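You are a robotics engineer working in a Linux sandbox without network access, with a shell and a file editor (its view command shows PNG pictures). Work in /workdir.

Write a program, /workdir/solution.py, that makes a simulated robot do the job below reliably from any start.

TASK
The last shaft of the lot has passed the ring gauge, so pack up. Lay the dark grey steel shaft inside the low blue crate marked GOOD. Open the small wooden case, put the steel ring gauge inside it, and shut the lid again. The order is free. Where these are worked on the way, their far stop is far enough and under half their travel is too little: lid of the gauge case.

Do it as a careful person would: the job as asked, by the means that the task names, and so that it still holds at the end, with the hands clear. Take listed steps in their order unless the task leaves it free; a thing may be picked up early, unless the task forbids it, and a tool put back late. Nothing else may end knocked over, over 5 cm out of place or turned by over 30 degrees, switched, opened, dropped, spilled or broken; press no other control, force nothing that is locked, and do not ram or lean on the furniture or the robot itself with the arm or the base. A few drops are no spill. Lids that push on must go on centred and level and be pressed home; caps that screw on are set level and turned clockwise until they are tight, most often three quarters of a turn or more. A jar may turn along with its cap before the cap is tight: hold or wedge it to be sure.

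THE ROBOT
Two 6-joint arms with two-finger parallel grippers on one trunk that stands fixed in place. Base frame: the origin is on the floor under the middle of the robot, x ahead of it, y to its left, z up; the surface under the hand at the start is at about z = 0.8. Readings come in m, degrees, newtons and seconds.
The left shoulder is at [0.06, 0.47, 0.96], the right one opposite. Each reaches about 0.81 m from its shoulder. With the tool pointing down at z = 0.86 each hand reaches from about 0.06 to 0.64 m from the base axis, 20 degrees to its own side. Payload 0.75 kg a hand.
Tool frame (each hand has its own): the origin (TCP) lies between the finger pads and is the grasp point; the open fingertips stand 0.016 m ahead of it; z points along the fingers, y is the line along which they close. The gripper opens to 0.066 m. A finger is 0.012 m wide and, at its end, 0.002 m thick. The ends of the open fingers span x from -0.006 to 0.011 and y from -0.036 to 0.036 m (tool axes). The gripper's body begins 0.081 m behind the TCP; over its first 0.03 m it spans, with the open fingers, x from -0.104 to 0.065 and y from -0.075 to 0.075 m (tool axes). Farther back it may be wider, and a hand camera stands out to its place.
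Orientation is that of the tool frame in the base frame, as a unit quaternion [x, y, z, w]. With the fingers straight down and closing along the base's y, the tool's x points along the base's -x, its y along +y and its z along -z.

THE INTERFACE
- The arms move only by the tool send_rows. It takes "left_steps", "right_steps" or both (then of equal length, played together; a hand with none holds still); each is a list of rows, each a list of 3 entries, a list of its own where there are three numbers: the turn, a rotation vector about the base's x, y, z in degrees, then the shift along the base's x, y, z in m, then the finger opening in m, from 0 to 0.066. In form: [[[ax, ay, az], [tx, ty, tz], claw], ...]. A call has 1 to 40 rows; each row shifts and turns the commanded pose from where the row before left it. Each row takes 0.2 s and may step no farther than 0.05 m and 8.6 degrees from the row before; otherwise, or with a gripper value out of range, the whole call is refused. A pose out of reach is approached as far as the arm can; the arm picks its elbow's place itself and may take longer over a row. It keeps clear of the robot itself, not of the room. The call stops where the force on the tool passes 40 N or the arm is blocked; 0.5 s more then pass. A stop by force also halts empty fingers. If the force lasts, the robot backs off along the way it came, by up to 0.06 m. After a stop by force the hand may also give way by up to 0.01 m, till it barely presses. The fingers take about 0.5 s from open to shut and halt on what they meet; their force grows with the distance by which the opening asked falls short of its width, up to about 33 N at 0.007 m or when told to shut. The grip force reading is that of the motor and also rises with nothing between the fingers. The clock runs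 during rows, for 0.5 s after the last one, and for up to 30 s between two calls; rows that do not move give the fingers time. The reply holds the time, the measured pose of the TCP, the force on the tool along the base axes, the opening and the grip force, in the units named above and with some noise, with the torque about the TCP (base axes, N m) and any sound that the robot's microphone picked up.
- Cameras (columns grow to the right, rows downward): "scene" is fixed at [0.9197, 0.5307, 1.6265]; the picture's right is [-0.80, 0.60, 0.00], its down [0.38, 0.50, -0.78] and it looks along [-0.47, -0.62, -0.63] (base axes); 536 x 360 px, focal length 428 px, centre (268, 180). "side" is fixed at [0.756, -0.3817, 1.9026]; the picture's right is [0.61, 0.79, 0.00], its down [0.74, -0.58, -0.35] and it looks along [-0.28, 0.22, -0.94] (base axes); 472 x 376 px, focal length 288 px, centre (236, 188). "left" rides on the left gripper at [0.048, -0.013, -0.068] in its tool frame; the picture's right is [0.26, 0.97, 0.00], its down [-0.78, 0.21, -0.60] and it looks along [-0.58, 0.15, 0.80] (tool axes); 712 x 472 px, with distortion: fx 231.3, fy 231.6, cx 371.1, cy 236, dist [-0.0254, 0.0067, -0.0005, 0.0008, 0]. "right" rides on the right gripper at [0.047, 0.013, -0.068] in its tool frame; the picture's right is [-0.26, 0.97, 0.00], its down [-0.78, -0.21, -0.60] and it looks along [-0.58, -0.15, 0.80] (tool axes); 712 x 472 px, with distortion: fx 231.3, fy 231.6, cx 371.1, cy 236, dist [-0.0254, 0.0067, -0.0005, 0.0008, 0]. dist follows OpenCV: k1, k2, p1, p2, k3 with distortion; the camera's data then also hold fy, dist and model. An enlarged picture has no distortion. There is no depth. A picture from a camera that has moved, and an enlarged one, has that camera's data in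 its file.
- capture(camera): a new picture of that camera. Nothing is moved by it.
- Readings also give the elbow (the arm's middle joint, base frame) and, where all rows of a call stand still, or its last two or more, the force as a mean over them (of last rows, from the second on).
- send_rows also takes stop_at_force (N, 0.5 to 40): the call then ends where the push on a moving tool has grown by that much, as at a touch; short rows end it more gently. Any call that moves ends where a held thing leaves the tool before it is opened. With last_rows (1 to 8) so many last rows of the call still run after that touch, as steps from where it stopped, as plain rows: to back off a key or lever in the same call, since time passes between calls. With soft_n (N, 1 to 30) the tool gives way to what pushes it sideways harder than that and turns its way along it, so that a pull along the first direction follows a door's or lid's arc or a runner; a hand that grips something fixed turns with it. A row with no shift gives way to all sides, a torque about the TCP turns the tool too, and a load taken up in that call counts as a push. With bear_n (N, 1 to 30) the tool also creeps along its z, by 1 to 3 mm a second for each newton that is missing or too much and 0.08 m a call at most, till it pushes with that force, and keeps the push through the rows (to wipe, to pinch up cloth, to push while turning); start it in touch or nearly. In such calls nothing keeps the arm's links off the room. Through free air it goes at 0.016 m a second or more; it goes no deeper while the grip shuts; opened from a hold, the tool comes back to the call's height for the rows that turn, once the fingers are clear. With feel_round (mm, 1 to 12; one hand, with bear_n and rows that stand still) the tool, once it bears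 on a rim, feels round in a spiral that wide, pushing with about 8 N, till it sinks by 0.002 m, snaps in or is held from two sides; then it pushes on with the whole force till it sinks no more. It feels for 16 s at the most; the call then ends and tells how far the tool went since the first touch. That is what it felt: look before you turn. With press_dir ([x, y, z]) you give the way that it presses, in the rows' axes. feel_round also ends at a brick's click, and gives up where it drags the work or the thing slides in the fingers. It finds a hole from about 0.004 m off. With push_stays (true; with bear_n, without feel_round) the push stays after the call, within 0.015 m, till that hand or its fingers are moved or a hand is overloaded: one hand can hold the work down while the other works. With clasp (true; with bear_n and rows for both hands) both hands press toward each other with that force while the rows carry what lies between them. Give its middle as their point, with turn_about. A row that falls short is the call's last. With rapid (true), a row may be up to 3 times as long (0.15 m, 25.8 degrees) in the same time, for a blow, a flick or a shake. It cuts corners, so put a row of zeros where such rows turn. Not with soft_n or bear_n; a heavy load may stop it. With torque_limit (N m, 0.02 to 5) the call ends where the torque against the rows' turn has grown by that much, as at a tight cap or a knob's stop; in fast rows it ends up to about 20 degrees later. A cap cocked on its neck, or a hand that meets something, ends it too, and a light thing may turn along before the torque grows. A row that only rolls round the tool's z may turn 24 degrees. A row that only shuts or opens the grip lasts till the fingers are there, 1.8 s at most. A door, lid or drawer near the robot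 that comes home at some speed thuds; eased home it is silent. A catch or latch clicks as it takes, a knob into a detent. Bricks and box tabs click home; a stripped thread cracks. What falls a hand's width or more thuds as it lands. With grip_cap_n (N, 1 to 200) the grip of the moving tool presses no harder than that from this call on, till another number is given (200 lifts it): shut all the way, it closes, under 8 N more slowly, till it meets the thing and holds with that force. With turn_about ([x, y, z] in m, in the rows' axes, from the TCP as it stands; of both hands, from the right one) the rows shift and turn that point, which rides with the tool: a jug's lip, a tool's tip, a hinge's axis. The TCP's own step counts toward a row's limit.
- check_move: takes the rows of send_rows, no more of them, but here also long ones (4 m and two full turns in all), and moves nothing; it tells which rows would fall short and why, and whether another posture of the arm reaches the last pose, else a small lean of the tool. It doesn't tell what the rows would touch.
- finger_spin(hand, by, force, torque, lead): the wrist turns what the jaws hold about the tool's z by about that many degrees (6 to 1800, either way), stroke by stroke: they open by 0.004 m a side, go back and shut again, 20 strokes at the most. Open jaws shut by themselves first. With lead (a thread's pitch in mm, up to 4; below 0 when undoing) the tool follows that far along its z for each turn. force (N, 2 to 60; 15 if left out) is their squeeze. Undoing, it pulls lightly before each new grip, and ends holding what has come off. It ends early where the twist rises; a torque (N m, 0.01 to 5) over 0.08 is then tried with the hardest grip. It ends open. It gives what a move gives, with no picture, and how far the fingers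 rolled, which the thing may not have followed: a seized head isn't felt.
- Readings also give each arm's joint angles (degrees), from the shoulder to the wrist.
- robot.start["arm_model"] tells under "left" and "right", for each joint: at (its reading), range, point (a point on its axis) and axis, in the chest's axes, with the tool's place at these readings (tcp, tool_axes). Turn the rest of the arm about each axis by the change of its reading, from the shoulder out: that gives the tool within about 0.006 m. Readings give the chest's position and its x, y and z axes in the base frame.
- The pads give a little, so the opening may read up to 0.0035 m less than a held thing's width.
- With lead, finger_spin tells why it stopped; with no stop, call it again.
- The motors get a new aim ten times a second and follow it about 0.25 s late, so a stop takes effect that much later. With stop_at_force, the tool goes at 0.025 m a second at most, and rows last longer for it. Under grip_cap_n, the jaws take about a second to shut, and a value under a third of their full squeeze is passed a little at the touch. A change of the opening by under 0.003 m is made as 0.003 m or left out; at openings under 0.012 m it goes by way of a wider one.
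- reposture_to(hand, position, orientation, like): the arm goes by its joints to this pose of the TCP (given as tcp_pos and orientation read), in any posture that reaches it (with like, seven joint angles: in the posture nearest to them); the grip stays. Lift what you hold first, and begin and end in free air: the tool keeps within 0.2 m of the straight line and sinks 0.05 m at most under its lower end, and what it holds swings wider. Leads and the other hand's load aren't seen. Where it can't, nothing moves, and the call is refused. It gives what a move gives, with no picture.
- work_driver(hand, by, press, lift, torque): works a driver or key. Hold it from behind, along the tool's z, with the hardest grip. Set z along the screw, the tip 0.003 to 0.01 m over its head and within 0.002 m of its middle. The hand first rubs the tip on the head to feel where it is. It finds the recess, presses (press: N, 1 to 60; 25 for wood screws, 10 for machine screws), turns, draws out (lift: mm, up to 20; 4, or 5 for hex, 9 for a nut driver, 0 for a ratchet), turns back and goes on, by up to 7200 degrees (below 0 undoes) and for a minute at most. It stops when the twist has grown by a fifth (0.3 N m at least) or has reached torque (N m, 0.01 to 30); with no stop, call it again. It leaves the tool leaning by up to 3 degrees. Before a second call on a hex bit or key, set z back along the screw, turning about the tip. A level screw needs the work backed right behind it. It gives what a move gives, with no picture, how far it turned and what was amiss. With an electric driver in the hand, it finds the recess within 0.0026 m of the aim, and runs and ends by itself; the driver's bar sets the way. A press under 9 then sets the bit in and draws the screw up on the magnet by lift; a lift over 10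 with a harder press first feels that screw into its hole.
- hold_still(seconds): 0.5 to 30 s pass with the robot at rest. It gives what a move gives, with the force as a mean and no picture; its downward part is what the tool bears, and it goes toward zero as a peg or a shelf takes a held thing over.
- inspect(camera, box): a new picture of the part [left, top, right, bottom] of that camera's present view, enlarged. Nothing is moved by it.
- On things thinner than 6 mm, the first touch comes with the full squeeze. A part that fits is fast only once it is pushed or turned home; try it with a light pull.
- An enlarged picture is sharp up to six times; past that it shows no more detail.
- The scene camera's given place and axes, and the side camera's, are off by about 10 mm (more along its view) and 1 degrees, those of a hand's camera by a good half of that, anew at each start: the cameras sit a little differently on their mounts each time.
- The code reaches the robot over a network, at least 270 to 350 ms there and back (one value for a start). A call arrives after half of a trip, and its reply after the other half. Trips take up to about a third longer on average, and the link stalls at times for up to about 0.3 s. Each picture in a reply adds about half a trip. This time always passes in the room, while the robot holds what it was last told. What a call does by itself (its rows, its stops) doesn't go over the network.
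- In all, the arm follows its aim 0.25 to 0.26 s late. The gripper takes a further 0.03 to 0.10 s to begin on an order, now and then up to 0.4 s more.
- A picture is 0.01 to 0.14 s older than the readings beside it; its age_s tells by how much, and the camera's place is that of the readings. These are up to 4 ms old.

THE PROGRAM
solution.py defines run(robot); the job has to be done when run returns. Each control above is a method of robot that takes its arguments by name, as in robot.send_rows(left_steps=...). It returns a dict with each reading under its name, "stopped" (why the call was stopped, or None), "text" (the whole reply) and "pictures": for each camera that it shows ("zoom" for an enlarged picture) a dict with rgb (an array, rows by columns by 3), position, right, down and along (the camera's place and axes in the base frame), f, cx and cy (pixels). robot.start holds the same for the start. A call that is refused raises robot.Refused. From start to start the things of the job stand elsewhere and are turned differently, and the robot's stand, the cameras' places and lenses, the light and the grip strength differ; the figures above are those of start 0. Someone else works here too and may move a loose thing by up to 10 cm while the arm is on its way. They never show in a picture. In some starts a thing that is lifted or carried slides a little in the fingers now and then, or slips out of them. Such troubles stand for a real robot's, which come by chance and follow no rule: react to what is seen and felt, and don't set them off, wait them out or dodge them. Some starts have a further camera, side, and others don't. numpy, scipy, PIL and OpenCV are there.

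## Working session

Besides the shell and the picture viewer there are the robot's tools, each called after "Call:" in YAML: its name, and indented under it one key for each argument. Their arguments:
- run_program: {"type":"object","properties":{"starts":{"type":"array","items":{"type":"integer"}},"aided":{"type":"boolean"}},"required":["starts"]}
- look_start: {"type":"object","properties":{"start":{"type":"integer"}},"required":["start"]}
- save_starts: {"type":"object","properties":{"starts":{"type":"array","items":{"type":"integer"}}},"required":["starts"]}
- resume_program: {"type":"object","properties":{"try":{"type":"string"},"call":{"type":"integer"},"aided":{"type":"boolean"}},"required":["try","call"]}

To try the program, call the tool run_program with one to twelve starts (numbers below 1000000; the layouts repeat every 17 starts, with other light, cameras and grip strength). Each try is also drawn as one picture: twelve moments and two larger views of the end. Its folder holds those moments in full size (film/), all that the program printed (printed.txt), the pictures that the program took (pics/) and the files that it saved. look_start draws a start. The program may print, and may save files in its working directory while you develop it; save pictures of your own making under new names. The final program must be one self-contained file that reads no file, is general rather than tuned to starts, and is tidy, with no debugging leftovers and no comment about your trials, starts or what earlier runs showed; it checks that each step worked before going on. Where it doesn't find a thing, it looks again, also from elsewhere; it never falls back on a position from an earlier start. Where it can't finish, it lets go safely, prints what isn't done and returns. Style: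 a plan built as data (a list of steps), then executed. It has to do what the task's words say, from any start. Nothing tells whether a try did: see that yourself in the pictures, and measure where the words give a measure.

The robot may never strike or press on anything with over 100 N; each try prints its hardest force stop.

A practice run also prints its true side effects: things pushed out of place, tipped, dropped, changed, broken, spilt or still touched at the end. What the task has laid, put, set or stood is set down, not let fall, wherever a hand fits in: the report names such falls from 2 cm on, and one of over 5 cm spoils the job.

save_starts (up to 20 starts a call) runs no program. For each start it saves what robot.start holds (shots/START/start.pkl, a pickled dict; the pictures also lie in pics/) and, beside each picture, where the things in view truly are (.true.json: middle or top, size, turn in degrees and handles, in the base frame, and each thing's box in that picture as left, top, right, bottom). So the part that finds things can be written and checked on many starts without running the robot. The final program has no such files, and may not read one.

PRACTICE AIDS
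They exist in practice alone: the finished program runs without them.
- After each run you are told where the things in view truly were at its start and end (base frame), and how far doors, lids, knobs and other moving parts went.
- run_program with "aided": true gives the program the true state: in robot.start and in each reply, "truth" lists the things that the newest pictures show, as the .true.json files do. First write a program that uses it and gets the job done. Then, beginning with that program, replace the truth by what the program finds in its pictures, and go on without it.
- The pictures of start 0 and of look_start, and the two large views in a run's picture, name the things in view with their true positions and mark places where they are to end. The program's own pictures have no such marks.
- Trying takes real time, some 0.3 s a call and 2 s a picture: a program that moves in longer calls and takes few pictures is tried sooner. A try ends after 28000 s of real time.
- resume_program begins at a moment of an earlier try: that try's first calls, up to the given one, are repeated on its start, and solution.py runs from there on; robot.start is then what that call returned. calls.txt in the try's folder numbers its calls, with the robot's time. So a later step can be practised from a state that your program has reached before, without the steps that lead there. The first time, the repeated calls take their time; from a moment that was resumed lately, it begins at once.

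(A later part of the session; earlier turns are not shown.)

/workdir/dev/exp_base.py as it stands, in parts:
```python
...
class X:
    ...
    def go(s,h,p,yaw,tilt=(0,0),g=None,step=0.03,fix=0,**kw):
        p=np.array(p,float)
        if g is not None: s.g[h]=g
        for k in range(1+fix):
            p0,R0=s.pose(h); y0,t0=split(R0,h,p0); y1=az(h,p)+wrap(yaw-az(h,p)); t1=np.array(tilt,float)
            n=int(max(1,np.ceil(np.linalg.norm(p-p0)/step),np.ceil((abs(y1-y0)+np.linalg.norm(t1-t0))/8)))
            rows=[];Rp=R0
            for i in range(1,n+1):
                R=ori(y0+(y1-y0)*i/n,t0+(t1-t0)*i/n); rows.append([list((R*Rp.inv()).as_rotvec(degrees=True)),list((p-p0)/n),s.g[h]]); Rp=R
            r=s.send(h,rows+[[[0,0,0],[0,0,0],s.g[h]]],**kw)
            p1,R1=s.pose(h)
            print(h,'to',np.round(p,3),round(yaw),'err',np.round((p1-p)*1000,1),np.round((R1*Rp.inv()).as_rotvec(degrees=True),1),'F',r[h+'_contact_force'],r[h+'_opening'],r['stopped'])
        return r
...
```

Call:
run_program:
  starts: [0,4,7,10]
  aided: true

```text
start 0: the program ran to its end; ended at 60 s after 41 calls; force stops 0; side effects: none; picture: runs/004_start0/film.png
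truly, at the start (base frame, m): dark steel shaft middle [0.363, -0.212, 0.805], turned 70.0 degrees; crate for good shafts top [0.73, -0.27, 0.814], turned -90.0 degrees; lid of the gauge case middle [0.286, 0.155, 0.824], turned to -0.0 degrees (shut 0.0, open 105.0); 10 mm GO ring gauge middle [0.437, -0.021, 0.805], turned 125.0 degrees; gauge case top [0.286, 0.154, 0.806], turned 160.0 degrees; wooden gauge case middle [0.286, 0.154, 0.81], turned 160.0 degrees; dial arm middle [0.588, 0.066, 0.925], turned to -0.0 degrees (shut 0.0, open 100.0); dial plunger middle [0.575, 0.07, 0.874], slid to -0.0 (shut 0.0, open 0.008)
truly, at the end (base frame, m): dark steel shaft middle [0.363, -0.212, 0.805], turned 70.0 degrees; crate for good shafts top [0.73, -0.27, 0.814], turned -90.0 degrees; lid of the gauge case middle [0.286, 0.155, 0.824], turned to -0.0 degrees (shut 0.0, open 105.0); 10 mm GO ring gauge middle [0.437, -0.021, 0.805], turned 125.0 degrees; gauge case top [0.286, 0.154, 0.806], turned 160.0 degrees; wooden gauge case middle [0.286, 0.154, 0.81], turned 160.0 degrees; dial plunger middle [0.575, 0.07, 0.874], slid to -0.0 (shut 0.0, open 0.008); dial arm middle [0.588, 0.066, 0.925], turned to -0.0 degrees (shut 0.0, open 100.0); reject crate middle [0.62, -0.59, 0.837], turned -90.0 degrees
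truly, parts that move: lid of the gauge case turns from 0 (shut) to 105 (open) degrees: -0 at the start, -0 to -0 on the way, -0 at the end; dial arm turns from 0 (shut) to 100 (open) degrees: -0 at the start, -0 to -0 on the way, -0 at the end; dial plunger slides from 0 (shut) to 8 (open) mm: -0 at the start, -0 to -0 on the way, -0 at the end; dial needle turns from 0 (shut) to 576 (open) degrees: -0.1 at the start, -0.1 to -0.1 on the way, -0.1 at the end
left to [0.36 0.4  0.97] 0 err [-1.2 -0.3  0.7] [-0.3  0.8 -0.1] F [16.0, -5.1, 2.4] 0.066 None
right to [ 0.3  -0.42  0.97] 0 err [-1.8  0.5  4. ] [0.5 0.8 0. ] F [12.2, 3.8, 3.3] 0.066 None
left rel [0 0 0] moved [-0.2  0.2  0.3] at [0.3581 0.4001 0.9707] F [5.5, -1.8, -2.8] 0.04 0.0 None
left rel [0 0 0] moved [-0.1  0.1  0.2] at [0.358  0.4002 0.9709] F [6.4, -3.5, -0.8] 0.02 0.1 None
left rel [0 0 0] moved [ 0.5 -0.1 -0.1] at [0.3585 0.4001 0.9708] F [3.3, -0.5, 0.3] 0.0657 0.1 None
right rel [0 0 0] moved [ 0.6  0.5 -0.2] at [ 0.2979 -0.4196  0.9731] F [11.2, 3.8, 3.4] 0.04 0.1 None
right rel [0 0 0] moved [-0.2 -0.1 -0.1] at [ 0.2977 -0.4197  0.973 ] F [9.4, 2.7, -0.8] 0.02 0.1 None
right rel [0 0 0] moved [-0.2 -0.1 -0.1] at [ 0.2975 -0.4198  0.9729] F [0.5, -1.1, -0.4] 0.0656 0.2 None
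left to [0.301 0.134 0.97 ] -54 err [-0.3  4.   1.5] [-0.7  0.1  0.7] F [-9.9, 14.2, -4.0] 0.0657 None
left to [0.301 0.134 0.93 ] -54 err [ 2.9 -2.3  6.3] [-0.5 -0.3  0. ] F [3.3, -3.1, 6.2] 0.0657 None
left to [0.301 0.134 0.89 ] -54 err [-0.2 -0.3 -0.4] [ 0.  -0.4 -0.5] F [2.3, -2.2, 6.3] 0.0657 None
left to [0.301 0.134 0.89 ] -54 err [-1.  -0.7 -1.1] [-0.1  0.1 -0.3] F [-0.6, -0.7, 4.4] 0.0657 None
left to [0.311 0.152 0.93 ] -4 err [ -4.1   3.6 -16.6] [ 2.1  1.8 -0. ] F [1.7, -2.0, -6.8] 0.0657 None
left to [0.304 0.172 0.93 ] 46 err [ 3.6 -3.4  4.8] [ 1.4 -1.6  0.1] F [11.8, -15.4, 0.6] 0.0657 None
left to [0.284 0.179 0.93 ] 96 err [1.  1.  1.1] [ 1.7 -0.8  0.3] F [11.2, -13.9, -0.3] 0.0657 None
left to [0.28 0.13 0.93] -104 err [-2.6  4.5  8.8] [2.9 1.1 0.9] F [-8.2, 13.3, -3.2] 0.0657 None
left to [0.263 0.143 0.93 ] -154 err [ 1.6 -4.2 -9.7] [ 0.9  1.4 -0.6] F [8.9, -14.0, -1.4] 0.0657 None
left to [0.263 0.164 0.93 ] -204 err [-1.3 -1.8  1.3] [-0.5  1.6 -0.2] F [8.6, -15.5, -0.6] 0.0657 None
left to [0.269 0.178 0.93 ] -54 err [-0.3  0.8  1.3] [2.9 1.  0.3] F [5.7, -11.3, -3.1] 0.0657 None
left to [0.301 0.134 0.95 ] -54 err [-1.9  2.4  5. ] [-0.6 -0.5 -0.1] F [-10.9, 13.7, -5.1] 0.0657 None

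start 4: the program ran to its end; ended at 60 s after 41 calls; force stops 0; side effects: none; picture: runs/004_start4/film.png
truly, at the start (base frame, m): dark steel shaft middle [0.308, -0.141, 0.805], turned -94.0 degrees; crate for good shafts top [0.73, -0.27, 0.814], turned -90.0 degrees; lid of the gauge case middle [0.319, 0.116, 0.824], turned to -0.0 degrees (shut 0.0, open 105.0); 10 mm GO ring gauge middle [0.476, -0.024, 0.805], turned -79.0 degrees; gauge case top [0.319, 0.117, 0.806], turned -31.0 degrees; wooden gauge case middle [0.319, 0.117, 0.81], turned -31.0 degrees; dial needle middle [0.564, 0.07, 0.931], turned to -0.1 degrees (shut 0.0, open 576.0); dial arm middle [0.588, 0.066, 0.925], turned to -0.0 degrees (shut 0.0, open 100.0)
truly, at the end (base frame, m): dark steel shaft middle [0.308, -0.141, 0.805], turned -94.0 degrees; crate for good shafts top [0.73, -0.27, 0.814], turned -90.0 degrees; lid of the gauge case middle [0.319, 0.116, 0.824], turned to -0.0 degrees (shut 0.0, open 105.0); 10 mm GO ring gauge middle [0.476, -0.024, 0.805], turned -79.0 degrees; gauge case top [0.319, 0.117, 0.806], turned -31.0 degrees; wooden gauge case middle [0.319, 0.117, 0.81], turned -31.0 degrees; dial arm middle [0.588, 0.066, 0.925], turned to -0.0 degrees (shut 0.0, open 100.0); right bench drawer middle [0.393, -0.43, 0.652], slid to 0.0 (shut 0.0, open 0.34); reject crate middle [0.62, -0.59, 0.837], turned -90.0 degrees
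truly, parts that move: lid of the gauge case turns from 0 (shut) to 105 (open) degrees: -0 at the start, -0 to -0 on the way, -0 at the end; dial needle turns from 0 (shut) to 576 (open) degrees: -0.1 at the start, -0.1 to -0.1 on the way, -0.1 at the end; dial arm turns from 0 (shut) to 100 (open) degrees: -0 at the start, -0 to -0 on the way, -0 at the end; right bench drawer slides from 0 (shut) to 340 (open) mm: 0 at the start, 0 to 0 on the way, 0 at the end; dial plunger slides from 0 (shut) to 8 (open) mm: -0 at the start, -0 to -0 on the way, -0 at the end; sliding jaw of the caliper slides from 0 (shut) to 130 (open) mm: 20 at the start, 20 to 20 on the way, 20 at the end
left to [0.36 0.4  0.97] 0 err [-1.2  0.1 -1.6] [-0.3  0.9 -0.2] F [15.0, -3.7, 2.5] 0.066 None
right to [ 0.3  -0.42  0.97] 0 err [-3.6  4.5  1.2] [ 0.3  0.5 -0.1] F [12.0, 3.7, 3.2] 0.066 None
left rel [0 0 0] moved [-0.2  0.5  0.3] at [0.3582 0.4011 0.9685] F [11.1, -3.3, -0.9] 0.04 0.0 None
left rel [0 0 0] moved [-0.1  0.3  0.1] at [0.3581 0.4014 0.9686] F [8.3, -0.8, -1.5] 0.02 0.0 None
left rel [0 0 0] moved [-0.2 -0.3  0.2] at [0.3579 0.4011 0.9688] F [8.2, -2.6, -0.2] 0.066 0.1 None
right rel [0 0 0] moved [-0.2  0.   0.2] at [ 0.2954 -0.4161  0.9712] F [8.7, 1.7, 1.0] 0.04 0.0 None
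right rel [0 0 0] moved [-0.2  0.   0.1] at [ 0.2952 -0.4161  0.9713] F [9.4, 2.0, 0.6] 0.02 0.1 None
right rel [0 0 0] moved [0.  0.  0.2] at [ 0.2952 -0.4161  0.9715] F [0.5, 0.0, -4.0] 0.066 0.0 None
left to [0.334 0.097 0.97 ] -54 err [2.1 2.2 3.7] [-0.9 -0.2  0.5] F [-11.8, 17.5, -5.7] 0.066 None
left to [0.334 0.097 0.93 ] -54 err [ 0.7 -2.8  2.9] [-0.7 -0.3 -0.4] F [-0.6, 1.9, 2.8] 0.066 None
left to [0.334 0.097 0.89 ] -54 err [-0.1 -1.7  1.2] [ 0.3  0.4 -0.4] F [3.0, -3.2, 6.7] 0.066 None
left to [0.334 0.097 0.89 ] -54 err [-0.5  0.8 -5.3] [ 0.4 -0.1 -0. ] F [6.0, -8.2, 3.9] 0.066 None
left to [0.344 0.115 0.93 ] -4 err [ -3.8   2.9 -16. ] [ 2.3  1.2 -0.1] F [-1.4, 1.4, -10.0] 0.066 None
left to [0.336 0.135 0.93 ] 46 err [ 2.5 -4.4  5.1] [ 1.8 -1.7  0.1] F [8.4, -10.5, -2.8] 0.066 None
left to [0.316 0.142 0.93 ] 96 err [0.8 2.2 2.2] [ 1.8 -1.1 -0.2] F [12.2, -16.2, 1.2] 0.066 None
left to [0.313 0.093 0.93 ] -104 err [-2.4  1.9  9.3] [3.1 1.  1. ] F [-9.4, 15.5, -2.9] 0.066 None
left to [0.297 0.106 0.93 ] -154 err [  1.1  -2.2 -11.1] [ 1.   1.8 -0.4] F [11.4, -17.8, 0.1] 0.066 None
left to [0.296 0.127 0.93 ] -204 err [ 0.7 -0.4  1.5] [-0.6  2.  -0.1] F [11.4, -17.0, 0.0] 0.066 None
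left to [0.301 0.141 0.93 ] -54 err [-0.7 -0.1  1.7] [ 3.9  1.3 -0.3] F [9.3, -14.9, 0.0] 0.066 None
left to [0.334 0.097 0.95 ] -54 err [-1.7  3.7  7. ] [-0.9 -0.8  0.3] F [-12.6, 16.1, -4.9] 0.066 None

start 7: the program ran to its end; ended at 65 s after 41 calls; force stops 0; side effects: none; picture: runs/004_start7/film.png
truly, at the start (base frame, m): dark steel shaft middle [0.371, -0.177, 0.805], turned 11.0 degrees; crate for good shafts top [0.73, -0.32, 0.814], turned -90.0 degrees; lid of the gauge case middle [0.284, 0.086, 0.824], turned to -0.0 degrees (shut 0.0, open 105.0); 10 mm GO ring gauge middle [0.416, -0.022, 0.805], turned -73.0 degrees; gauge case top [0.284, 0.087, 0.806], turned -16.0 degrees; wooden gauge case middle [0.284, 0.087, 0.81], turned -16.0 degrees; dial arm middle [0.588, 0.016, 0.925], turned to -0.0 degrees (shut 0.0, open 100.0); dial plunger middle [0.575, 0.02, 0.874], slid to -0.0 (shut 0.0, open 0.008); crate for good shafts middle [0.73, -0.32, 0.837], turned -90.0 degrees
truly, at the end (base frame, m): dark steel shaft middle [0.371, -0.177, 0.805], turned 11.0 degrees; crate for good shafts top [0.73, -0.32, 0.814], turned -90.0 degrees; lid of the gauge case middle [0.284, 0.086, 0.824], turned to -0.0 degrees (shut 0.0, open 105.0); 10 mm GO ring gauge middle [0.416, -0.022, 0.805], turned -73.0 degrees; gauge case top [0.284, 0.087, 0.806], turned -16.0 degrees; wooden gauge case middle [0.284, 0.087, 0.81], turned -16.0 degrees; dial arm middle [0.588, 0.016, 0.925], turned to -0.0 degrees (shut 0.0, open 100.0); reject crate middle [0.62, -0.64, 0.837], turned -90.0 degrees
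truly, parts that move: lid of the gauge case turns from 0 (shut) to 105 (open) degrees: -0 at the start, -0 to -0 on the way, -0 at the end; dial arm turns from 0 (shut) to 100 (open) degrees: -0 at the start, -0 to -0 on the way, -0 at the end; dial plunger slides from 0 (shut) to 8 (open) mm: -0 at the start, -0 to -0 on the way, -0 at the end; left bench drawer slides from 0 (shut) to 340 (open) mm: 0 at the start, 0 to 0 on the way, 0 at the end; dial needle turns from 0 (shut) to 576 (open) degrees: -0.1 at the start, -0.1 to -0.1 on the way, -0.1 at the end
left to [0.36 0.4  0.97] 0 err [-0.8  0.1  2.7] [-0.6  0.5  0. ] F [9.5, -2.5, 4.2] 0.0659 None
right to [ 0.3  -0.42  0.97] 0 err [0.3 0.7 1.8] [ 0.5  0.6 -0.1] F [12.6, 1.8, 3.8] 0.0659 None
left rel [0 0 0] moved [ 0.2  0.1 -0.3] at [0.359  0.4003 0.972 ] F [10.5, -2.3, 3.5] 0.04 0.2 None
left rel [0 0 0] moved [-0.3  0.1 -0.2] at [0.3587 0.4004 0.9718] F [1.4, -0.9, -0.7] 0.02 0.1 None
left rel [0 0 0] moved [-0.1  0.   0.1] at [0.3586 0.4004 0.9719] F [3.0, -1.2, -1.1] 0.0655 0.1 None
right rel [0 0 0] moved [0.2 0.  0. ] at [ 0.2994 -0.4196  0.971 ] F [10.7, 2.4, 3.4] 0.04 0.0 None
right rel [0 0 0] moved [-0.1 -0.3 -0.1] at [ 0.2993 -0.4199  0.9709] F [5.2, 2.6, -0.5] 0.02 0.0 None
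right rel [0 0 0] moved [-0.1  0.   0.1] at [ 0.2992 -0.4199  0.971 ] F [-4.1, -0.5, -2.9] 0.0659 0.0 None
left to [0.297 0.065 0.97 ] -60 err [-0.6  4.8 -0.7] [-0.5  0.5  0.5] F [-9.4, 17.2, -5.3] 0.0655 None
left to [0.297 0.065 0.93 ] -60 err [ 2.5 -3.1  4.5] [-0.8 -0.5 -0.2] F [2.0, -3.1, 6.1] 0.0655 None
left to [0.297 0.065 0.89 ] -60 err [-0.5 -0.6  0.9] [ 0.3 -0.  -0.2] F [2.1, -3.6, 6.5] 0.0655 None
left to [0.297 0.065 0.89 ] -60 err [-0.5 -0.6  0.3] [ 0.3 -0.  -0.2] F [2.3, -2.1, 6.3] 0.0655 None
left to [0.309 0.083 0.93 ] -10 err [ -2.5   4.  -23.3] [ 2.4  1.3 -0.4] F [-0.4, 0.0, -9.4] 0.0655 None
left to [0.303 0.103 0.93 ] 40 err [ 3.7 -4.5  5.5] [ 1.6 -1.7  0.5] F [9.8, -14.5, -2.5] 0.0655 None
left to [0.284 0.112 0.93 ] 90 err [-0.1  1.5  1.3] [ 2.1 -1.1  0. ] F [10.4, -16.7, -0.3] 0.0655 None
left to [0.276 0.063 0.93 ] -110 err [-0.6  3.6 13.6] [3.5 0.8 0.5] F [-8.8, 18.3, -4.7] 0.0655 None
left to [0.261 0.078 0.93 ] -160 err [  0.9  -2.8 -13.1] [ 1.3  1.4 -0. ] F [10.4, -18.3, -1.2] 0.0655 None
left to [0.262 0.099 0.93 ] -210 err [-1.5 -1.5  1.1] [ 0.1  2.  -0.3] F [9.6, -18.4, -0.7] 0.0655 None
left to [0.269 0.113 0.93 ] -60 err [1.3 2.  4.3] [ 4.4  0.8 -0. ] F [8.0, -15.3, -1.3] 0.0655 None
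left to [0.297 0.065 0.95 ] -60 err [-0.3  2.6  8.4] [-1.1 -1.   0.7] F [-9.4, 17.2, -4.3] 0.0655 None

start 10: the program ran to its end; ended at 60 s after 41 calls; force stops 0; side effects: none; picture: runs/004_start10/film.png
truly, at the start (base frame, m): dark steel shaft middle [0.365, -0.213, 0.805], turned 122.0 degrees; crate for good shafts top [0.73, -0.32, 0.814], turned -90.0 degrees; lid of the gauge case middle [0.39, 0.254, 0.824], turned to -0.0 degrees (shut 0.0, open 105.0); 10 mm GO ring gauge middle [0.486, -0.091, 0.805], turned -89.0 degrees; gauge case top [0.391, 0.254, 0.806], turned -87.0 degrees; wooden gauge case middle [0.391, 0.254, 0.81], turned -87.0 degrees; dial needle middle [0.564, 0.02, 0.931], turned to -0.1 degrees (shut 0.0, open 576.0); dial arm middle [0.588, 0.016, 0.925], turned to -0.0 degrees (shut 0.0, open 100.0); dial plunger middle [0.575, 0.02, 0.874], slid to -0.0 (shut 0.0, open 0.008); steel shaft middle [0.651, 0.444, 0.805], turned 180.0 degrees; steel shaft middle [0.659, 0.454, 0.805], turned 180.0 degrees
truly, at the end (base frame, m): dark steel shaft middle [0.365, -0.213, 0.805], turned 122.0 degrees; crate for good shafts top [0.73, -0.32, 0.814], turned -90.0 degrees; lid of the gauge case middle [0.39, 0.254, 0.824], turned to -0.0 degrees (shut 0.0, open 105.0); 10 mm GO ring gauge middle [0.486, -0.091, 0.805], turned -89.0 degrees; gauge case top [0.391, 0.254, 0.806], turned -87.0 degrees; wooden gauge case middle [0.391, 0.254, 0.81], turned -87.0 degrees; dial needle middle [0.564, 0.02, 0.931], turned to -0.1 degrees (shut 0.0, open 576.0); dial plunger middle [0.575, 0.02, 0.874], slid to -0.0 (shut 0.0, open 0.008); dial arm middle [0.588, 0.016, 0.925], turned to -0.0 degrees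 (shut 0.0, open 100.0); steel shaft middle [0.651, 0.444, 0.805], turned 180.0 degrees; steel shaft middle [0.659, 0.454, 0.805], turned 180.0 degrees; steel shaft middle [0.647, 0.475, 0.805], turned 180.0 degrees; red-marked steel shaft middle [0.662, 0.465, 0.805], turned 180.0 degrees; steel shaft middle [0.648, 0.495, 0.805], turned 180.0 degrees; steel shaft middle [0.662, 0.485, 0.805], turned 180.0 degrees; steel shaft middle [0.647, 0.506, 0.805], turned 180.0 degrees
truly, parts that move: lid of the gauge case turns from 0 (shut) to 105 (open) degrees: -0 at the start, -0 to -0 on the way, -0 at the end; dial needle turns from 0 (shut) to 576 (open) degrees: -0.1 at the start, -0.1 to -0.1 on the way, -0.1 at the end; dial arm turns from 0 (shut) to 100 (open) degrees: -0 at the start, -0 to -0 on the way, -0 at the end; dial plunger slides from 0 (shut) to 8 (open) mm: -0 at the start, -0 to -0 on the way, -0 at the end; sliding jaw of the caliper slides from 0 (shut) to 130 (open) mm: 20 at the start, 20 to 20 on the way, 20 at the end
left to [0.36 0.4  0.97] 0 err [ 0.1 -0.8  0.3] [-0.1  1.   0.1] F [15.3, -5.1, 1.9] 0.0661 None
right to [ 0.3  -0.42  0.97] 0 err [-1.2  0.9  6.1] [ 0.5  0.8 -0.2] F [13.4, 4.4, 2.8] 0.0661 None
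left rel [0 0 0] moved [-0.4  0.   0.2] at [0.3592 0.3994 0.9703] F [13.1, -5.1, 1.1] 0.0399 0.1 None
left rel [0 0 0] moved [-0.1  0.5 -0.1] at [0.3591 0.3999 0.9702] F [13.5, -2.7, 1.9] 0.0201 0.0 None
left rel [0 0 0] moved [ 0.   0.2 -0.2] at [0.3591 0.4001 0.97  ] F [13.4, -2.1, 1.7] 0.0661 0.0 None
right rel [0 0 0] moved [-0.2 -0.1  0. ] at [ 0.2977 -0.4196  0.9759] F [9.4, 1.4, 0.8] 0.0399 0.1 None
right rel [0 0 0] moved [-0.1  0.  -0.1] at [ 0.2976 -0.4196  0.9758] F [9.3, 0.5, -0.1] 0.0201 0.0 None
right rel [0 0 0] moved [-0.2  0.   0.1] at [ 0.2974 -0.4196  0.9759] F [9.2, 0.4, 0.6] 0.0661 0.1 None
left to [0.412 0.24  0.97 ] -33 err [-0.7  4.1  2.2] [-0.9 -0.5  0.4] F [-13.7, 9.4, -5.7] 0.0661 None
left to [0.412 0.24  0.93 ] -33 err [ 2.5 -1.8  4.7] [-0.3 -0.  -0.2] F [2.2, -0.8, 7.1] 0.0661 None
left to [0.412 0.24  0.89 ] -33 err [-0.6 -0.   0.5] [-0.3 -0.  -0.2] F [3.0, -0.8, 6.0] 0.0661 None
left to [0.412 0.24  0.89 ] -33 err [-1.4 -0.1 -2.4] [ 0.5 -0.  -0.1] F [-4.8, 5.0, 2.5] 0.0661 None
left to [0.415 0.261 0.93 ] 17 err [ -2.9   0.1 -17.5] [ 1.5  1.8 -0.2] F [1.0, -1.5, -8.4] 0.0661 None
left to [0.401 0.277 0.93 ] 67 err [ 5.4 -3.6  6.4] [ 1.9 -1.1  0.3] F [15.2, -8.7, -2.2] 0.0661 None
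left to [0.38  0.276 0.93 ] 117 err [0.7 1.8 1.7] [2.1 0.1 0. ] F [15.5, -8.1, -0.4] 0.0661 None
left to [0.394 0.229 0.93 ] -83 err [-4.6  0.1  6.7] [2.4 2.  0.7] F [-4.9, 3.7, 1.5] 0.0661 None
left to [0.374 0.236 0.93 ] -133 err [ 1.1 -1.6 -9.8] [ 0.6  1.8 -0.4] F [13.9, -11.3, -1.3] 0.0661 None
left to [0.366 0.255 0.93 ] -183 err [ 1.8 -0.6  1.5] [-1.2  1.5  0. ] F [12.8, -7.6, -2.6] 0.0661 None
left to [0.366 0.27  0.93 ] -33 err [-1.4 -0.2  0.7] [ 3.1  2.3 -0.2] F [10.7, -8.3, -3.6] 0.0661 None
left to [0.412 0.24  0.95 ] -33 err [-0.9  1.7  5.4] [-0.5 -1.   0.6] F [-14.0, 9.8, -4.0] 0.0661 None
```

```bash
cd /workdir; python3 - <<'E'
import pickle,cv2,numpy as np
L=pickle.load(open('runs/004_start0/log.pkl','rb'))
z=[e['pic']['rgb'] for e in L if e['tag']=='fingerzoom']
z=[np.clip(255*(i/255.)**0.6,0,255).astype(np.uint8) for i in z]
cv2.imwrite('dev/a.png',np.vstack([np.hstack(z[:2]),np.hstack(z[2:])])[...,::-1])
print({k:v for k,v in L[1]['pic'].items() if k!='rgb'},z[0].shape)
E
```

```text
{'position': array([0.3115, 0.388 , 1.0407]), 'right': array([-0.2553,  0.9668, -0.004 ]), 'down': array([0.7839, 0.2094, 0.5846]), 'along': array([ 0.5661,  0.1461, -0.8113]), 'f': 580.7, 'cx': 356.9, 'cy': 295.8, 'age_s': 0.029} (475, 712, 3)
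```

View /workdir/dev/a.png

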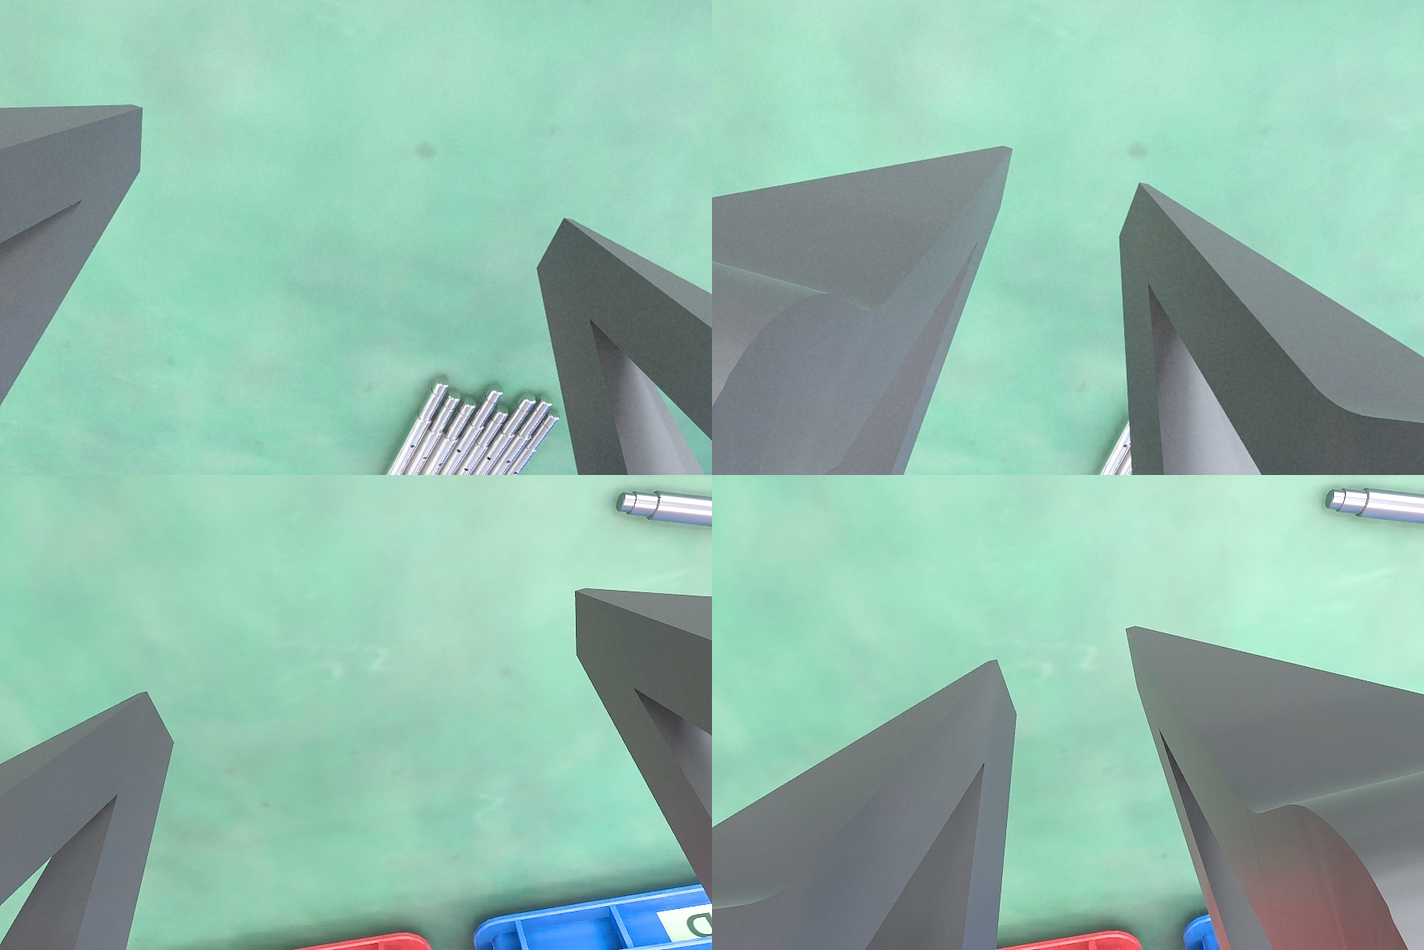

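```bash
cd /workdir; cat > dev/v0.py <<'E'
import numpy as np, cv2, pickle
from scipy.spatial.transform import Rotation as Ro
from scipy.optimize import least_squares
from scipy.ndimage import map_coordinates, gaussian_filter1d
np.set_printoptions(precision=4,suppress=True,linewidth=200)
def lens(p,C):
    x,y=C[...,0]/C[...,2],C[...,1]/C[...,2]
    if 'dist' in p:
        k1,k2,p1,p2,k3=p['dist']; r=x*x+y*y; k=1+r*(k1+r*(k2+r*k3))
        x,y=x*k+2*p1*x*y+p2*(r+2*x*x), y*k+p1*(r+2*y*y)+2*p2*x*y
    return np.stack([x*p['f']+p['cx']-.5,y*p.get('fy',p['f'])+p['cy']-.5],-1)
def camR(p): return Ro.from_matrix(np.array([p['right'],p['down'],p['along']]).T).as_matrix()
def samp(im,uv): return map_coordinates(im,[uv[...,1],uv[...,0]],order=1,mode='nearest')
def search(feat,uv,n,w):
    s=np.arange(-w-2,w+2.01,0.5); pr=samp(feat,uv[:,None]+s[None,:,None]*n[:,None])
    g=gaussian_filter1d(pr,2.0,axis=1,order=1,mode='nearest')*2
    k=np.argmax(g[:,4:-4],1)+4; i=np.arange(len(k)); a,b,c=g[i,k-1],g[i,k],g[i,k+1]
    d=np.clip(0.5*(a-c)/np.minimum(a-2*b+c,-1e-6),-1,1)
    return s[k]+0.5*d,b
def mount(e):
    h=e['cam'];p=e['pic'];R=Ro.from_quat(e['read'][h+'_orientation']).as_matrix()
    return R.T@(p['position']-e['read'][h+'_tcp_pos']),R.T@camR(p)
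E
cat > dev/fing.py <<'E'
from v0 import *
# boundary points of the two fingers near the tips, by colour
def bpts(p):
    im=cv2.GaussianBlur(p['rgb'].astype(np.float32),(0,0),1.0); g=im[...,1]-0.5*(im[...,0]+im[...,2])
    m=((g<0.5*np.median(g[:60]))&(im.max(2)<130)).astype(np.uint8); m=cv2.morphologyEx(m,cv2.MORPH_OPEN,np.ones((3,3)))
    n,l,st,_=cv2.connectedComponentsWithStats(m); out=[]
    for k in np.argsort(-st[1:,4])[:2]+1:
        c=max(cv2.findContours((l==k).astype(np.uint8),cv2.RETR_EXTERNAL,cv2.CHAIN_APPROX_NONE)[0],key=len)[:,0].astype(float)
        sg=1 if c[:,0].mean()>356 else -1
        tip=c[np.argmax(-sg*c[:,0]*0.5-c[:,1])]
        i0=np.argmin(np.linalg.norm(c-tip,axis=1)); idx=(i0+np.arange(-130,170,3)*(1 if sg>0 else -1))%len(c)
        t=c[(idx+4)%len(c)]-c[(idx-4)%len(c)]; nn=np.stack([-t[:,1],t[:,0]],1); nn/=np.linalg.norm(nn,axis=1)[:,None]
        nn*=np.where(samp(m.astype(float),c[idx]+3*nn)<0.5,1,-1)[:,None]
        d,b=search(p['rgb'][...,1].astype(float),c[idx],nn,3)
        q=c[idx]+d[:,None]*nn; ok=(q[:,0]>5)&(q[:,0]<706)&(q[:,1]<465)&(b>5)
        out.append((sg,q[ok]))
    return out
D=[]
for s in (0,4,7,10):
    L=pickle.load(open(f'../runs/004_start{s}/log.pkl','rb'))
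    for e in L:
        if e['tag']=='fingerzoom': D.append((s,e['cam'],e,bpts(e['pic'])))
keys=sorted({(s,h) for s,h,_,_ in D}); M={}
for s,h,e,_ in D: M.setdefault(h,[]).append(mount(e))
M={h:(np.mean([m[0] for m in v],0),Ro.from_matrix([m[1] for m in v]).mean().as_matrix()) for h,v in M.items()}
for h in M: print(h,M[h][0],M[h][1].T)
def poly(m,g,sg):
    xa,xb,yi,zt,th,r1,r2,q1,q2,dx=m; y=g/2+yi; o=dx*sg
    return np.array([[xa+o+r1*.03,sg*(y+th+r2*.03),zt-.03],[xa+o,sg*(y+th),zt],[xa+o,sg*y,zt],[xb+o,sg*y,zt],[xb+o+q1*.03,sg*(y+q2*.03),zt-.03]])
def dist(q,P):
    a=P[:-1];d=P[1:]-a; t=np.clip(((q[:,None]-a)*d).sum(2)/(d*d).sum(1),0,1); r=q[:,None]-a-t[...,None]*d
    k=np.argmin((r*r).sum(2),1); r=r[np.arange(len(q)),k]; return np.linalg.norm(r,axis=1)*np.sign(r[:,0]*d[k,1]-r[:,1]*d[k,0])
def res(x,v=False):
    R=[]
    for s,h,e,B in D:
        c=x[10+6*keys.index((s,h)):][:6]; t=M[h][0]+c[:3]; Rm=Ro.from_rotvec(c[3:]).as_matrix()@M[h][1]
        for sg,q in B:
            r=dist(q,lens(e['pic'],(poly(x[:10],e['read'][h+'_opening'],sg)-t)@Rm)); R.append(r)
            if v: print(s,h,e['read'][h+'_opening'],sg,len(q),np.round(np.median(abs(r)),2),end=' | ')
    C=x[10:].reshape(-1,6)
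    return np.concatenate(R+[(C[:,:3]/0.003).ravel()*.5,(C[:,3:]/0.007).ravel()*.5])
x=np.r_[0.006,-0.006,0.001,0.016,0.002,0.2,0.5,-0.2,0,0,np.zeros(6*len(keys))]
for fs in (10,1):
    x=least_squares(res,x,loss='soft_l1',f_scale=fs,x_scale=0.01).x
res(x,True); print(); print('xa,xb,yi,zt,th,r1,r2,q1,q2,dx',x[:10])
for k,c in zip(keys,x[10:].reshape(-1,6)): print(k,c[:3]*1000,np.degrees(c[3:]))
E
cd dev; python3 fing.py
```

```text
Still running in the background as job /tmp/bash_jobs.1000/22f217ab3abf (pid 1367).
```

```bash
kill -- -$(cat /tmp/bash_jobs.1000/22f217ab3abf/pid); cat /tmp/bash_jobs.1000/22f217ab3abf/stdout; cd /workdir/dev; sed -i 's/x_scale=0.01).x/x_scale=0.01,max_nfev=25).x/' fing.py; export OMP_NUM_THREADS=1 OPENBLAS_NUM_THREADS=1; time timeout 300 python3 fing.py
```

```text
left [ 0.0478 -0.0127 -0.0693] [[ 0.2566  0.9665 -0.0004]
 [-0.7755  0.2057 -0.5969]
 [-0.5769  0.1535  0.8023]]
right [ 0.0483  0.0123 -0.0673] [[-0.2552  0.9669 -0.0013]
 [-0.7759 -0.2056 -0.5964]
 [-0.5769 -0.1512  0.8027]]
0 left 0.066 1 100 3.78 | 0 left 0.066 -1 100 4.24 | 0 left 0.02 -1 100 13.28 | 0 left 0.02 1 100 18.14 | 0 right 0.066 -1 100 72.05 | 0 right 0.066 1 98 23.44 | 0 right 0.02 1 100 36.35 | 0 right 0.02 1 100 4.81 | 4 left 0.066 -1 100 3.83 | 4 left 0.066 1 99 4.47 | 4 left 0.02 -1 100 12.82 | 4 left 0.02 1 100 18.11 | 4 right 0.066 -1 100 32.98 | 4 right 0.066 1 100 9.32 | 4 right 0.02 1 100 52.89 | 4 right 0.02 1 28 1.28 | 7 left 0.0659 1 100 4.04 | 7 left 0.0659 -1 100 4.45 | 7 left 0.02 -1 100 13.32 | 7 left 0.02 1 100 16.93 | 7 right 0.0659 1 100 8.6 | 7 right 0.0659 -1 99 4.54 | 7 right 0.02 1 100 101.33 | 7 right 0.02 1 37 6.17 | 10 left 0.0661 1 100 2.42 | 10 left 0.0661 -1 36 57.8 | 10 left 0.0201 -1 100 10.06 | 10 left 0.0201 1 100 18.06 | 10 right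 0.0661 -1 100 11.4 | 10 right 0.0661 1 98 4.51 | 10 right 0.0201 1 100 97.14 | 10 right 0.0201 1 17 39.72 | 
xa,xb,yi,zt,th,r1,r2,q1,q2,dx [ 0.0181  0.0107 -0.0085 -0.004   0.0085  0.1937  0.5076 -0.2304  0.1321  0.0007]
(0, 'left') [-2.7365  4.9194  3.3459] [ 0.8658  0.2292 -1.5748]
(0, 'right') [-16.0711   6.5784   9.2464] [3.5246 0.1729 3.9133]
(4, 'left') [ 1.0792 -0.8576 -3.8748] [ 0.4054  0.1367 -0.9593]
(4, 'right') [-3.0876  2.4399  1.5775] [ 1.2764 -0.6172  1.3791]
(7, 'left') [-0.9239  4.0793 -1.4149] [ 0.3922  0.0752 -0.8269]
(7, 'right') [-0.6145 -3.2896  3.8602] [-1.3339 -0.9295 -0.8854]
(10, 'left') [0.6875 5.4171 1.0069] [ 0.4854 -0.4719 -2.5627]
(10, 'right') [-5.0421 -3.8033  4.4032] [ 0.1978 -0.8642  0.3346]
real	0m9.204s
user	0m8.931s
sys	0m0.198s
```

```bash
cd /workdir/dev; cat > fing.py <<'E'
from v0 import *
D=[]
for s in (0,4,7,10):
    L=pickle.load(open(f'../runs/004_start{s}/log.pkl','rb'))
    D+=[(s,e['cam'],e) for e in L if e['tag'] in('fingerzoom',)]
keys=sorted({(s,h) for s,h,_ in D}); M={}
for s,h,e in D: M.setdefault(h,[]).append(mount(e))
M={h:(np.mean([m[0] for m in v],0),Ro.from_matrix([m[1] for m in v]).mean().as_matrix()) for h,v in M.items()}
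def poly(m,g,sg):
    xa,xb,yi,zt,th,r1,r2,q1,q2,dx=m; y=g/2+yi; o=dx*sg
    return np.array([[xa+o+r1*.02,sg*(y+th+r2*.02),zt-.02],[xa+o,sg*(y+th),zt],[xa+o,sg*y,zt],[xb+o,sg*y,zt],[xb+o+q1*.02,sg*(y+q2*.02),zt-.02]])
def pts(m,g):
    P=[];Q=[]
    for sg in(-1,1):
        p=poly(m,g,sg)
        for a,b,t in((0,1,np.linspace(0,.95,14)),(2,3,np.linspace(.15,.85,8)),(3,4,np.linspace(.08,1,14))):
            P.append(p[a]+t[:,None]*(p[b]-p[a])); Q.append(P[-1]-sg*1e-3*(p[b]-p[a]))
    return np.vstack(P),np.vstack(Q)
def prj(h,c,e,P): return lens(e['pic'],(P-M[h][0]-c[:3])@(Ro.from_rotvec(c[3:]).as_matrix()@M[h][1]))
obs=[(0,-1,[(0,108),(135,104),(143,108),(140,170),(0,403)]),(0,1,[(712,293),(570,219),(565,218),(537,268),(578,474)]),(1,-1,[(0,197),(292,146),(300,148),(289,208),(193,474)]),(1,1,[(712,358),(433,184),(428,183),(407,237),(421,474)])]
def r0(m):
    R=[]
    for i,sg,q in obs:
        e=D[i][2];u=prj('left',np.r_[0,m[10],0,0,0,0],e,poly(m[:10],e['read']['left_opening'],sg));q=np.array(q,float)
        R+=list((u[1:4]-q[1:4]).ravel())
        for a,b in((1,0),(3,4)):
            d=u[b]-u[a];d/=np.linalg.norm(d);w=q[b]-u[a];R.append(0.3*(d[0]*w[1]-d[1]*w[0]))
    return R
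f=least_squares(r0,[0.006,-0.006,0.001,0.016,0.002,0.2,0.5,-0.2,0,0,0],x_scale=0.01,max_nfev=50);print(f.x,np.round(f.fun,1))
x=np.r_[f.x[:10],np.zeros(6*len(keys))]
def normal(h,c,e,m):
    P,Q=pts(m,e['read'][h+'_opening']);u=prj(h,c,e,P);t=prj(h,c,e,Q)-u;n=np.stack([-t[:,1],t[:,0]],1);return u,n/np.linalg.norm(n,axis=1)[:,None]
F=[e['pic']['rgb'][...,1].astype(float) for _,_,e in D]
for it,w in enumerate((60,30,10,4,3)):
    O=[]
    for (s,h,e),ft in zip(D,F):
        u,n=normal(h,x[10+6*keys.index((s,h)):][:6],e,x[:10])
        if it==0 and s==0 and h=='left': print('sign',np.sign(samp(ft,u+20*n)-samp(ft,u-20*n)).mean())
        d,b=search(ft,u,n,w); O.append((u+d[:,None]*n,n,(b>2)&(u[:,0]>8)&(u[:,0]<704)&(u[:,1]<467)))
    def res(y):
        R=[]
        for (s,h,e),(q,n,ok) in zip(D,O):
            R.append((((prj(h,y[10+6*keys.index((s,h)):][:6],e,pts(y[:10] if it>1 else x[:10],e['read'][h+'_opening'])[0])-q)*n).sum(1))[ok])
        C=y[10:].reshape(-1,6)
        return np.concatenate(R+[(C[:,:3]/0.003).ravel()*.5,(C[:,3:]/0.007).ravel()*.5,(y[:10]-x[:10])*1])
    f=least_squares(res,x,loss='soft_l1',f_scale=w/4,x_scale=0.01,max_nfev=15);x=f.x;print(w,np.percentile(abs(f.fun),[50,90]))
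print('xa,xb,yi,zt,th,r1,r2,q1,q2,dx',x[:10])
for k,c in zip(keys,x[10:].reshape(-1,6)): print(k,c[:3]*1000,np.degrees(c[3:]))
E
export OMP_NUM_THREADS=1 OPENBLAS_NUM_THREADS=1; time timeout 300 python3 fing.py
```

```text
[ 0.0128  0.0027 -0.      0.0126  0.0011  0.1869  0.4985 -0.3872  0.1149 -0.0003  0.0019] [-0.9  1.7 -1.  -0.4 -0.9  1.3  0.6  1.2  0.1 -0.4 -1.2 -1.  -0.6 -0.5 -0.3  0.4  1.9 -0.5  1.2 -0.6 -0.7 -1.9  0.1 -0.2  1.2  0.9 -0.5  0.2  0.4  0.6  0.5  0.9]
sign -0.9722222222222222
sign -1.0
60 [15.0452 49.0214]
30 [ 7.1376 27.8075]
10 [1.4786 7.6986]
4 [0.9165 4.2246]
3 [0.7978 3.5472]
xa,xb,yi,zt,th,r1,r2,q1,q2,dx [ 0.0233  0.0138  0.0003 -0.0007 -0.0027  0.1615  0.4961 -0.3582  0.1233 -0.001 ]
(0, 'left') [ 6.8796  2.4019 -0.2481] [ 0.9299 -0.191   3.9015]
(0, 'right') [-26.0588  -3.4808  -1.725 ] [ 0.4467 27.2778 -0.9715]
(4, 'left') [-8.221  -2.5703 -8.3117] [ 0.8819 11.325   0.0432]
(4, 'right') [0.21   0.1509 2.6644] [ 7.7638  0.5098 -4.2566]
(7, 'left') [ 4.3917  3.3885 17.6431] [-1.2993 -2.5958  0.8357]
(7, 'right') [-23.9635  -0.5341  -2.8737] [ 0.2184 26.2243 -0.2025]
(10, 'left') [ 3.234   9.8832 -2.2501] [3.7867 0.4453 1.972 ]
(10, 'right') [11.8295 -1.602   8.7682] [ 0.8899 -8.1897 -3.0621]
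real	0m5.291s
user	0m5.184s
sys	0m0.104s
```

```bash
cd /workdir/dev; sed -i 's/n=np.stack(\[-t\[:,1\],t\[:,0\]\],1)/n=np.stack([t[:,1],-t[:,0]],1)/' fing.py; export OMP_NUM_THREADS=1 OPENBLAS_NUM_THREADS=1; time timeout 300 python3 fing.py
```

```text
[ 0.0128  0.0027 -0.      0.0126  0.0011  0.1869  0.4985 -0.3872  0.1149 -0.0003  0.0019] [-0.9  1.7 -1.  -0.4 -0.9  1.3  0.6  1.2  0.1 -0.4 -1.2 -1.  -0.6 -0.5 -0.3  0.4  1.9 -0.5  1.2 -0.6 -0.7 -1.9  0.1 -0.2  1.2  0.9 -0.5  0.2  0.4  0.6  0.5  0.9]
sign 0.9722222222222222
sign 1.0
60 [0.6253 1.7788]
30 [0.5397 1.6689]
10 [0.1308 0.3538]
4 [0.1259 0.3466]
3 [0.1242 0.3435]
xa,xb,yi,zt,th,r1,r2,q1,q2,dx [ 0.0118  0.0019 -0.0001  0.0165  0.002   0.198   0.4363 -0.3578  0.0976  0.    ]
(0, 'left') [-1.3486  2.6796  3.4695] [ 0.6203  0.3211 -0.3892]
(0, 'right') [-1.5814 -0.9124  2.9955] [ 0.7962  0.191  -0.4157]
(4, 'left') [ 3.3787 -4.9335 -5.4258] [ 0.3373  0.1717 -0.175 ]
(4, 'right') [-1.0773 -1.4917 -4.4674] [ 0.3894 -0.1312  0.5075]
(7, 'left') [ 1.3778  1.1749 -2.2889] [-0.0215 -0.2084  0.1901]
(7, 'right') [0.145  1.7289 3.4492] [ 0.3263 -0.2334  0.1195]
(10, 'left') [ 3.0203  3.9092 -0.4038] [-0.1077  0.2083 -0.187 ]
(10, 'right') [-3.6626 -2.1621  1.1319] [ 0.2833 -0.6255  0.6005]
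real	0m2.875s
user	0m2.790s
sys	0m0.083s
```

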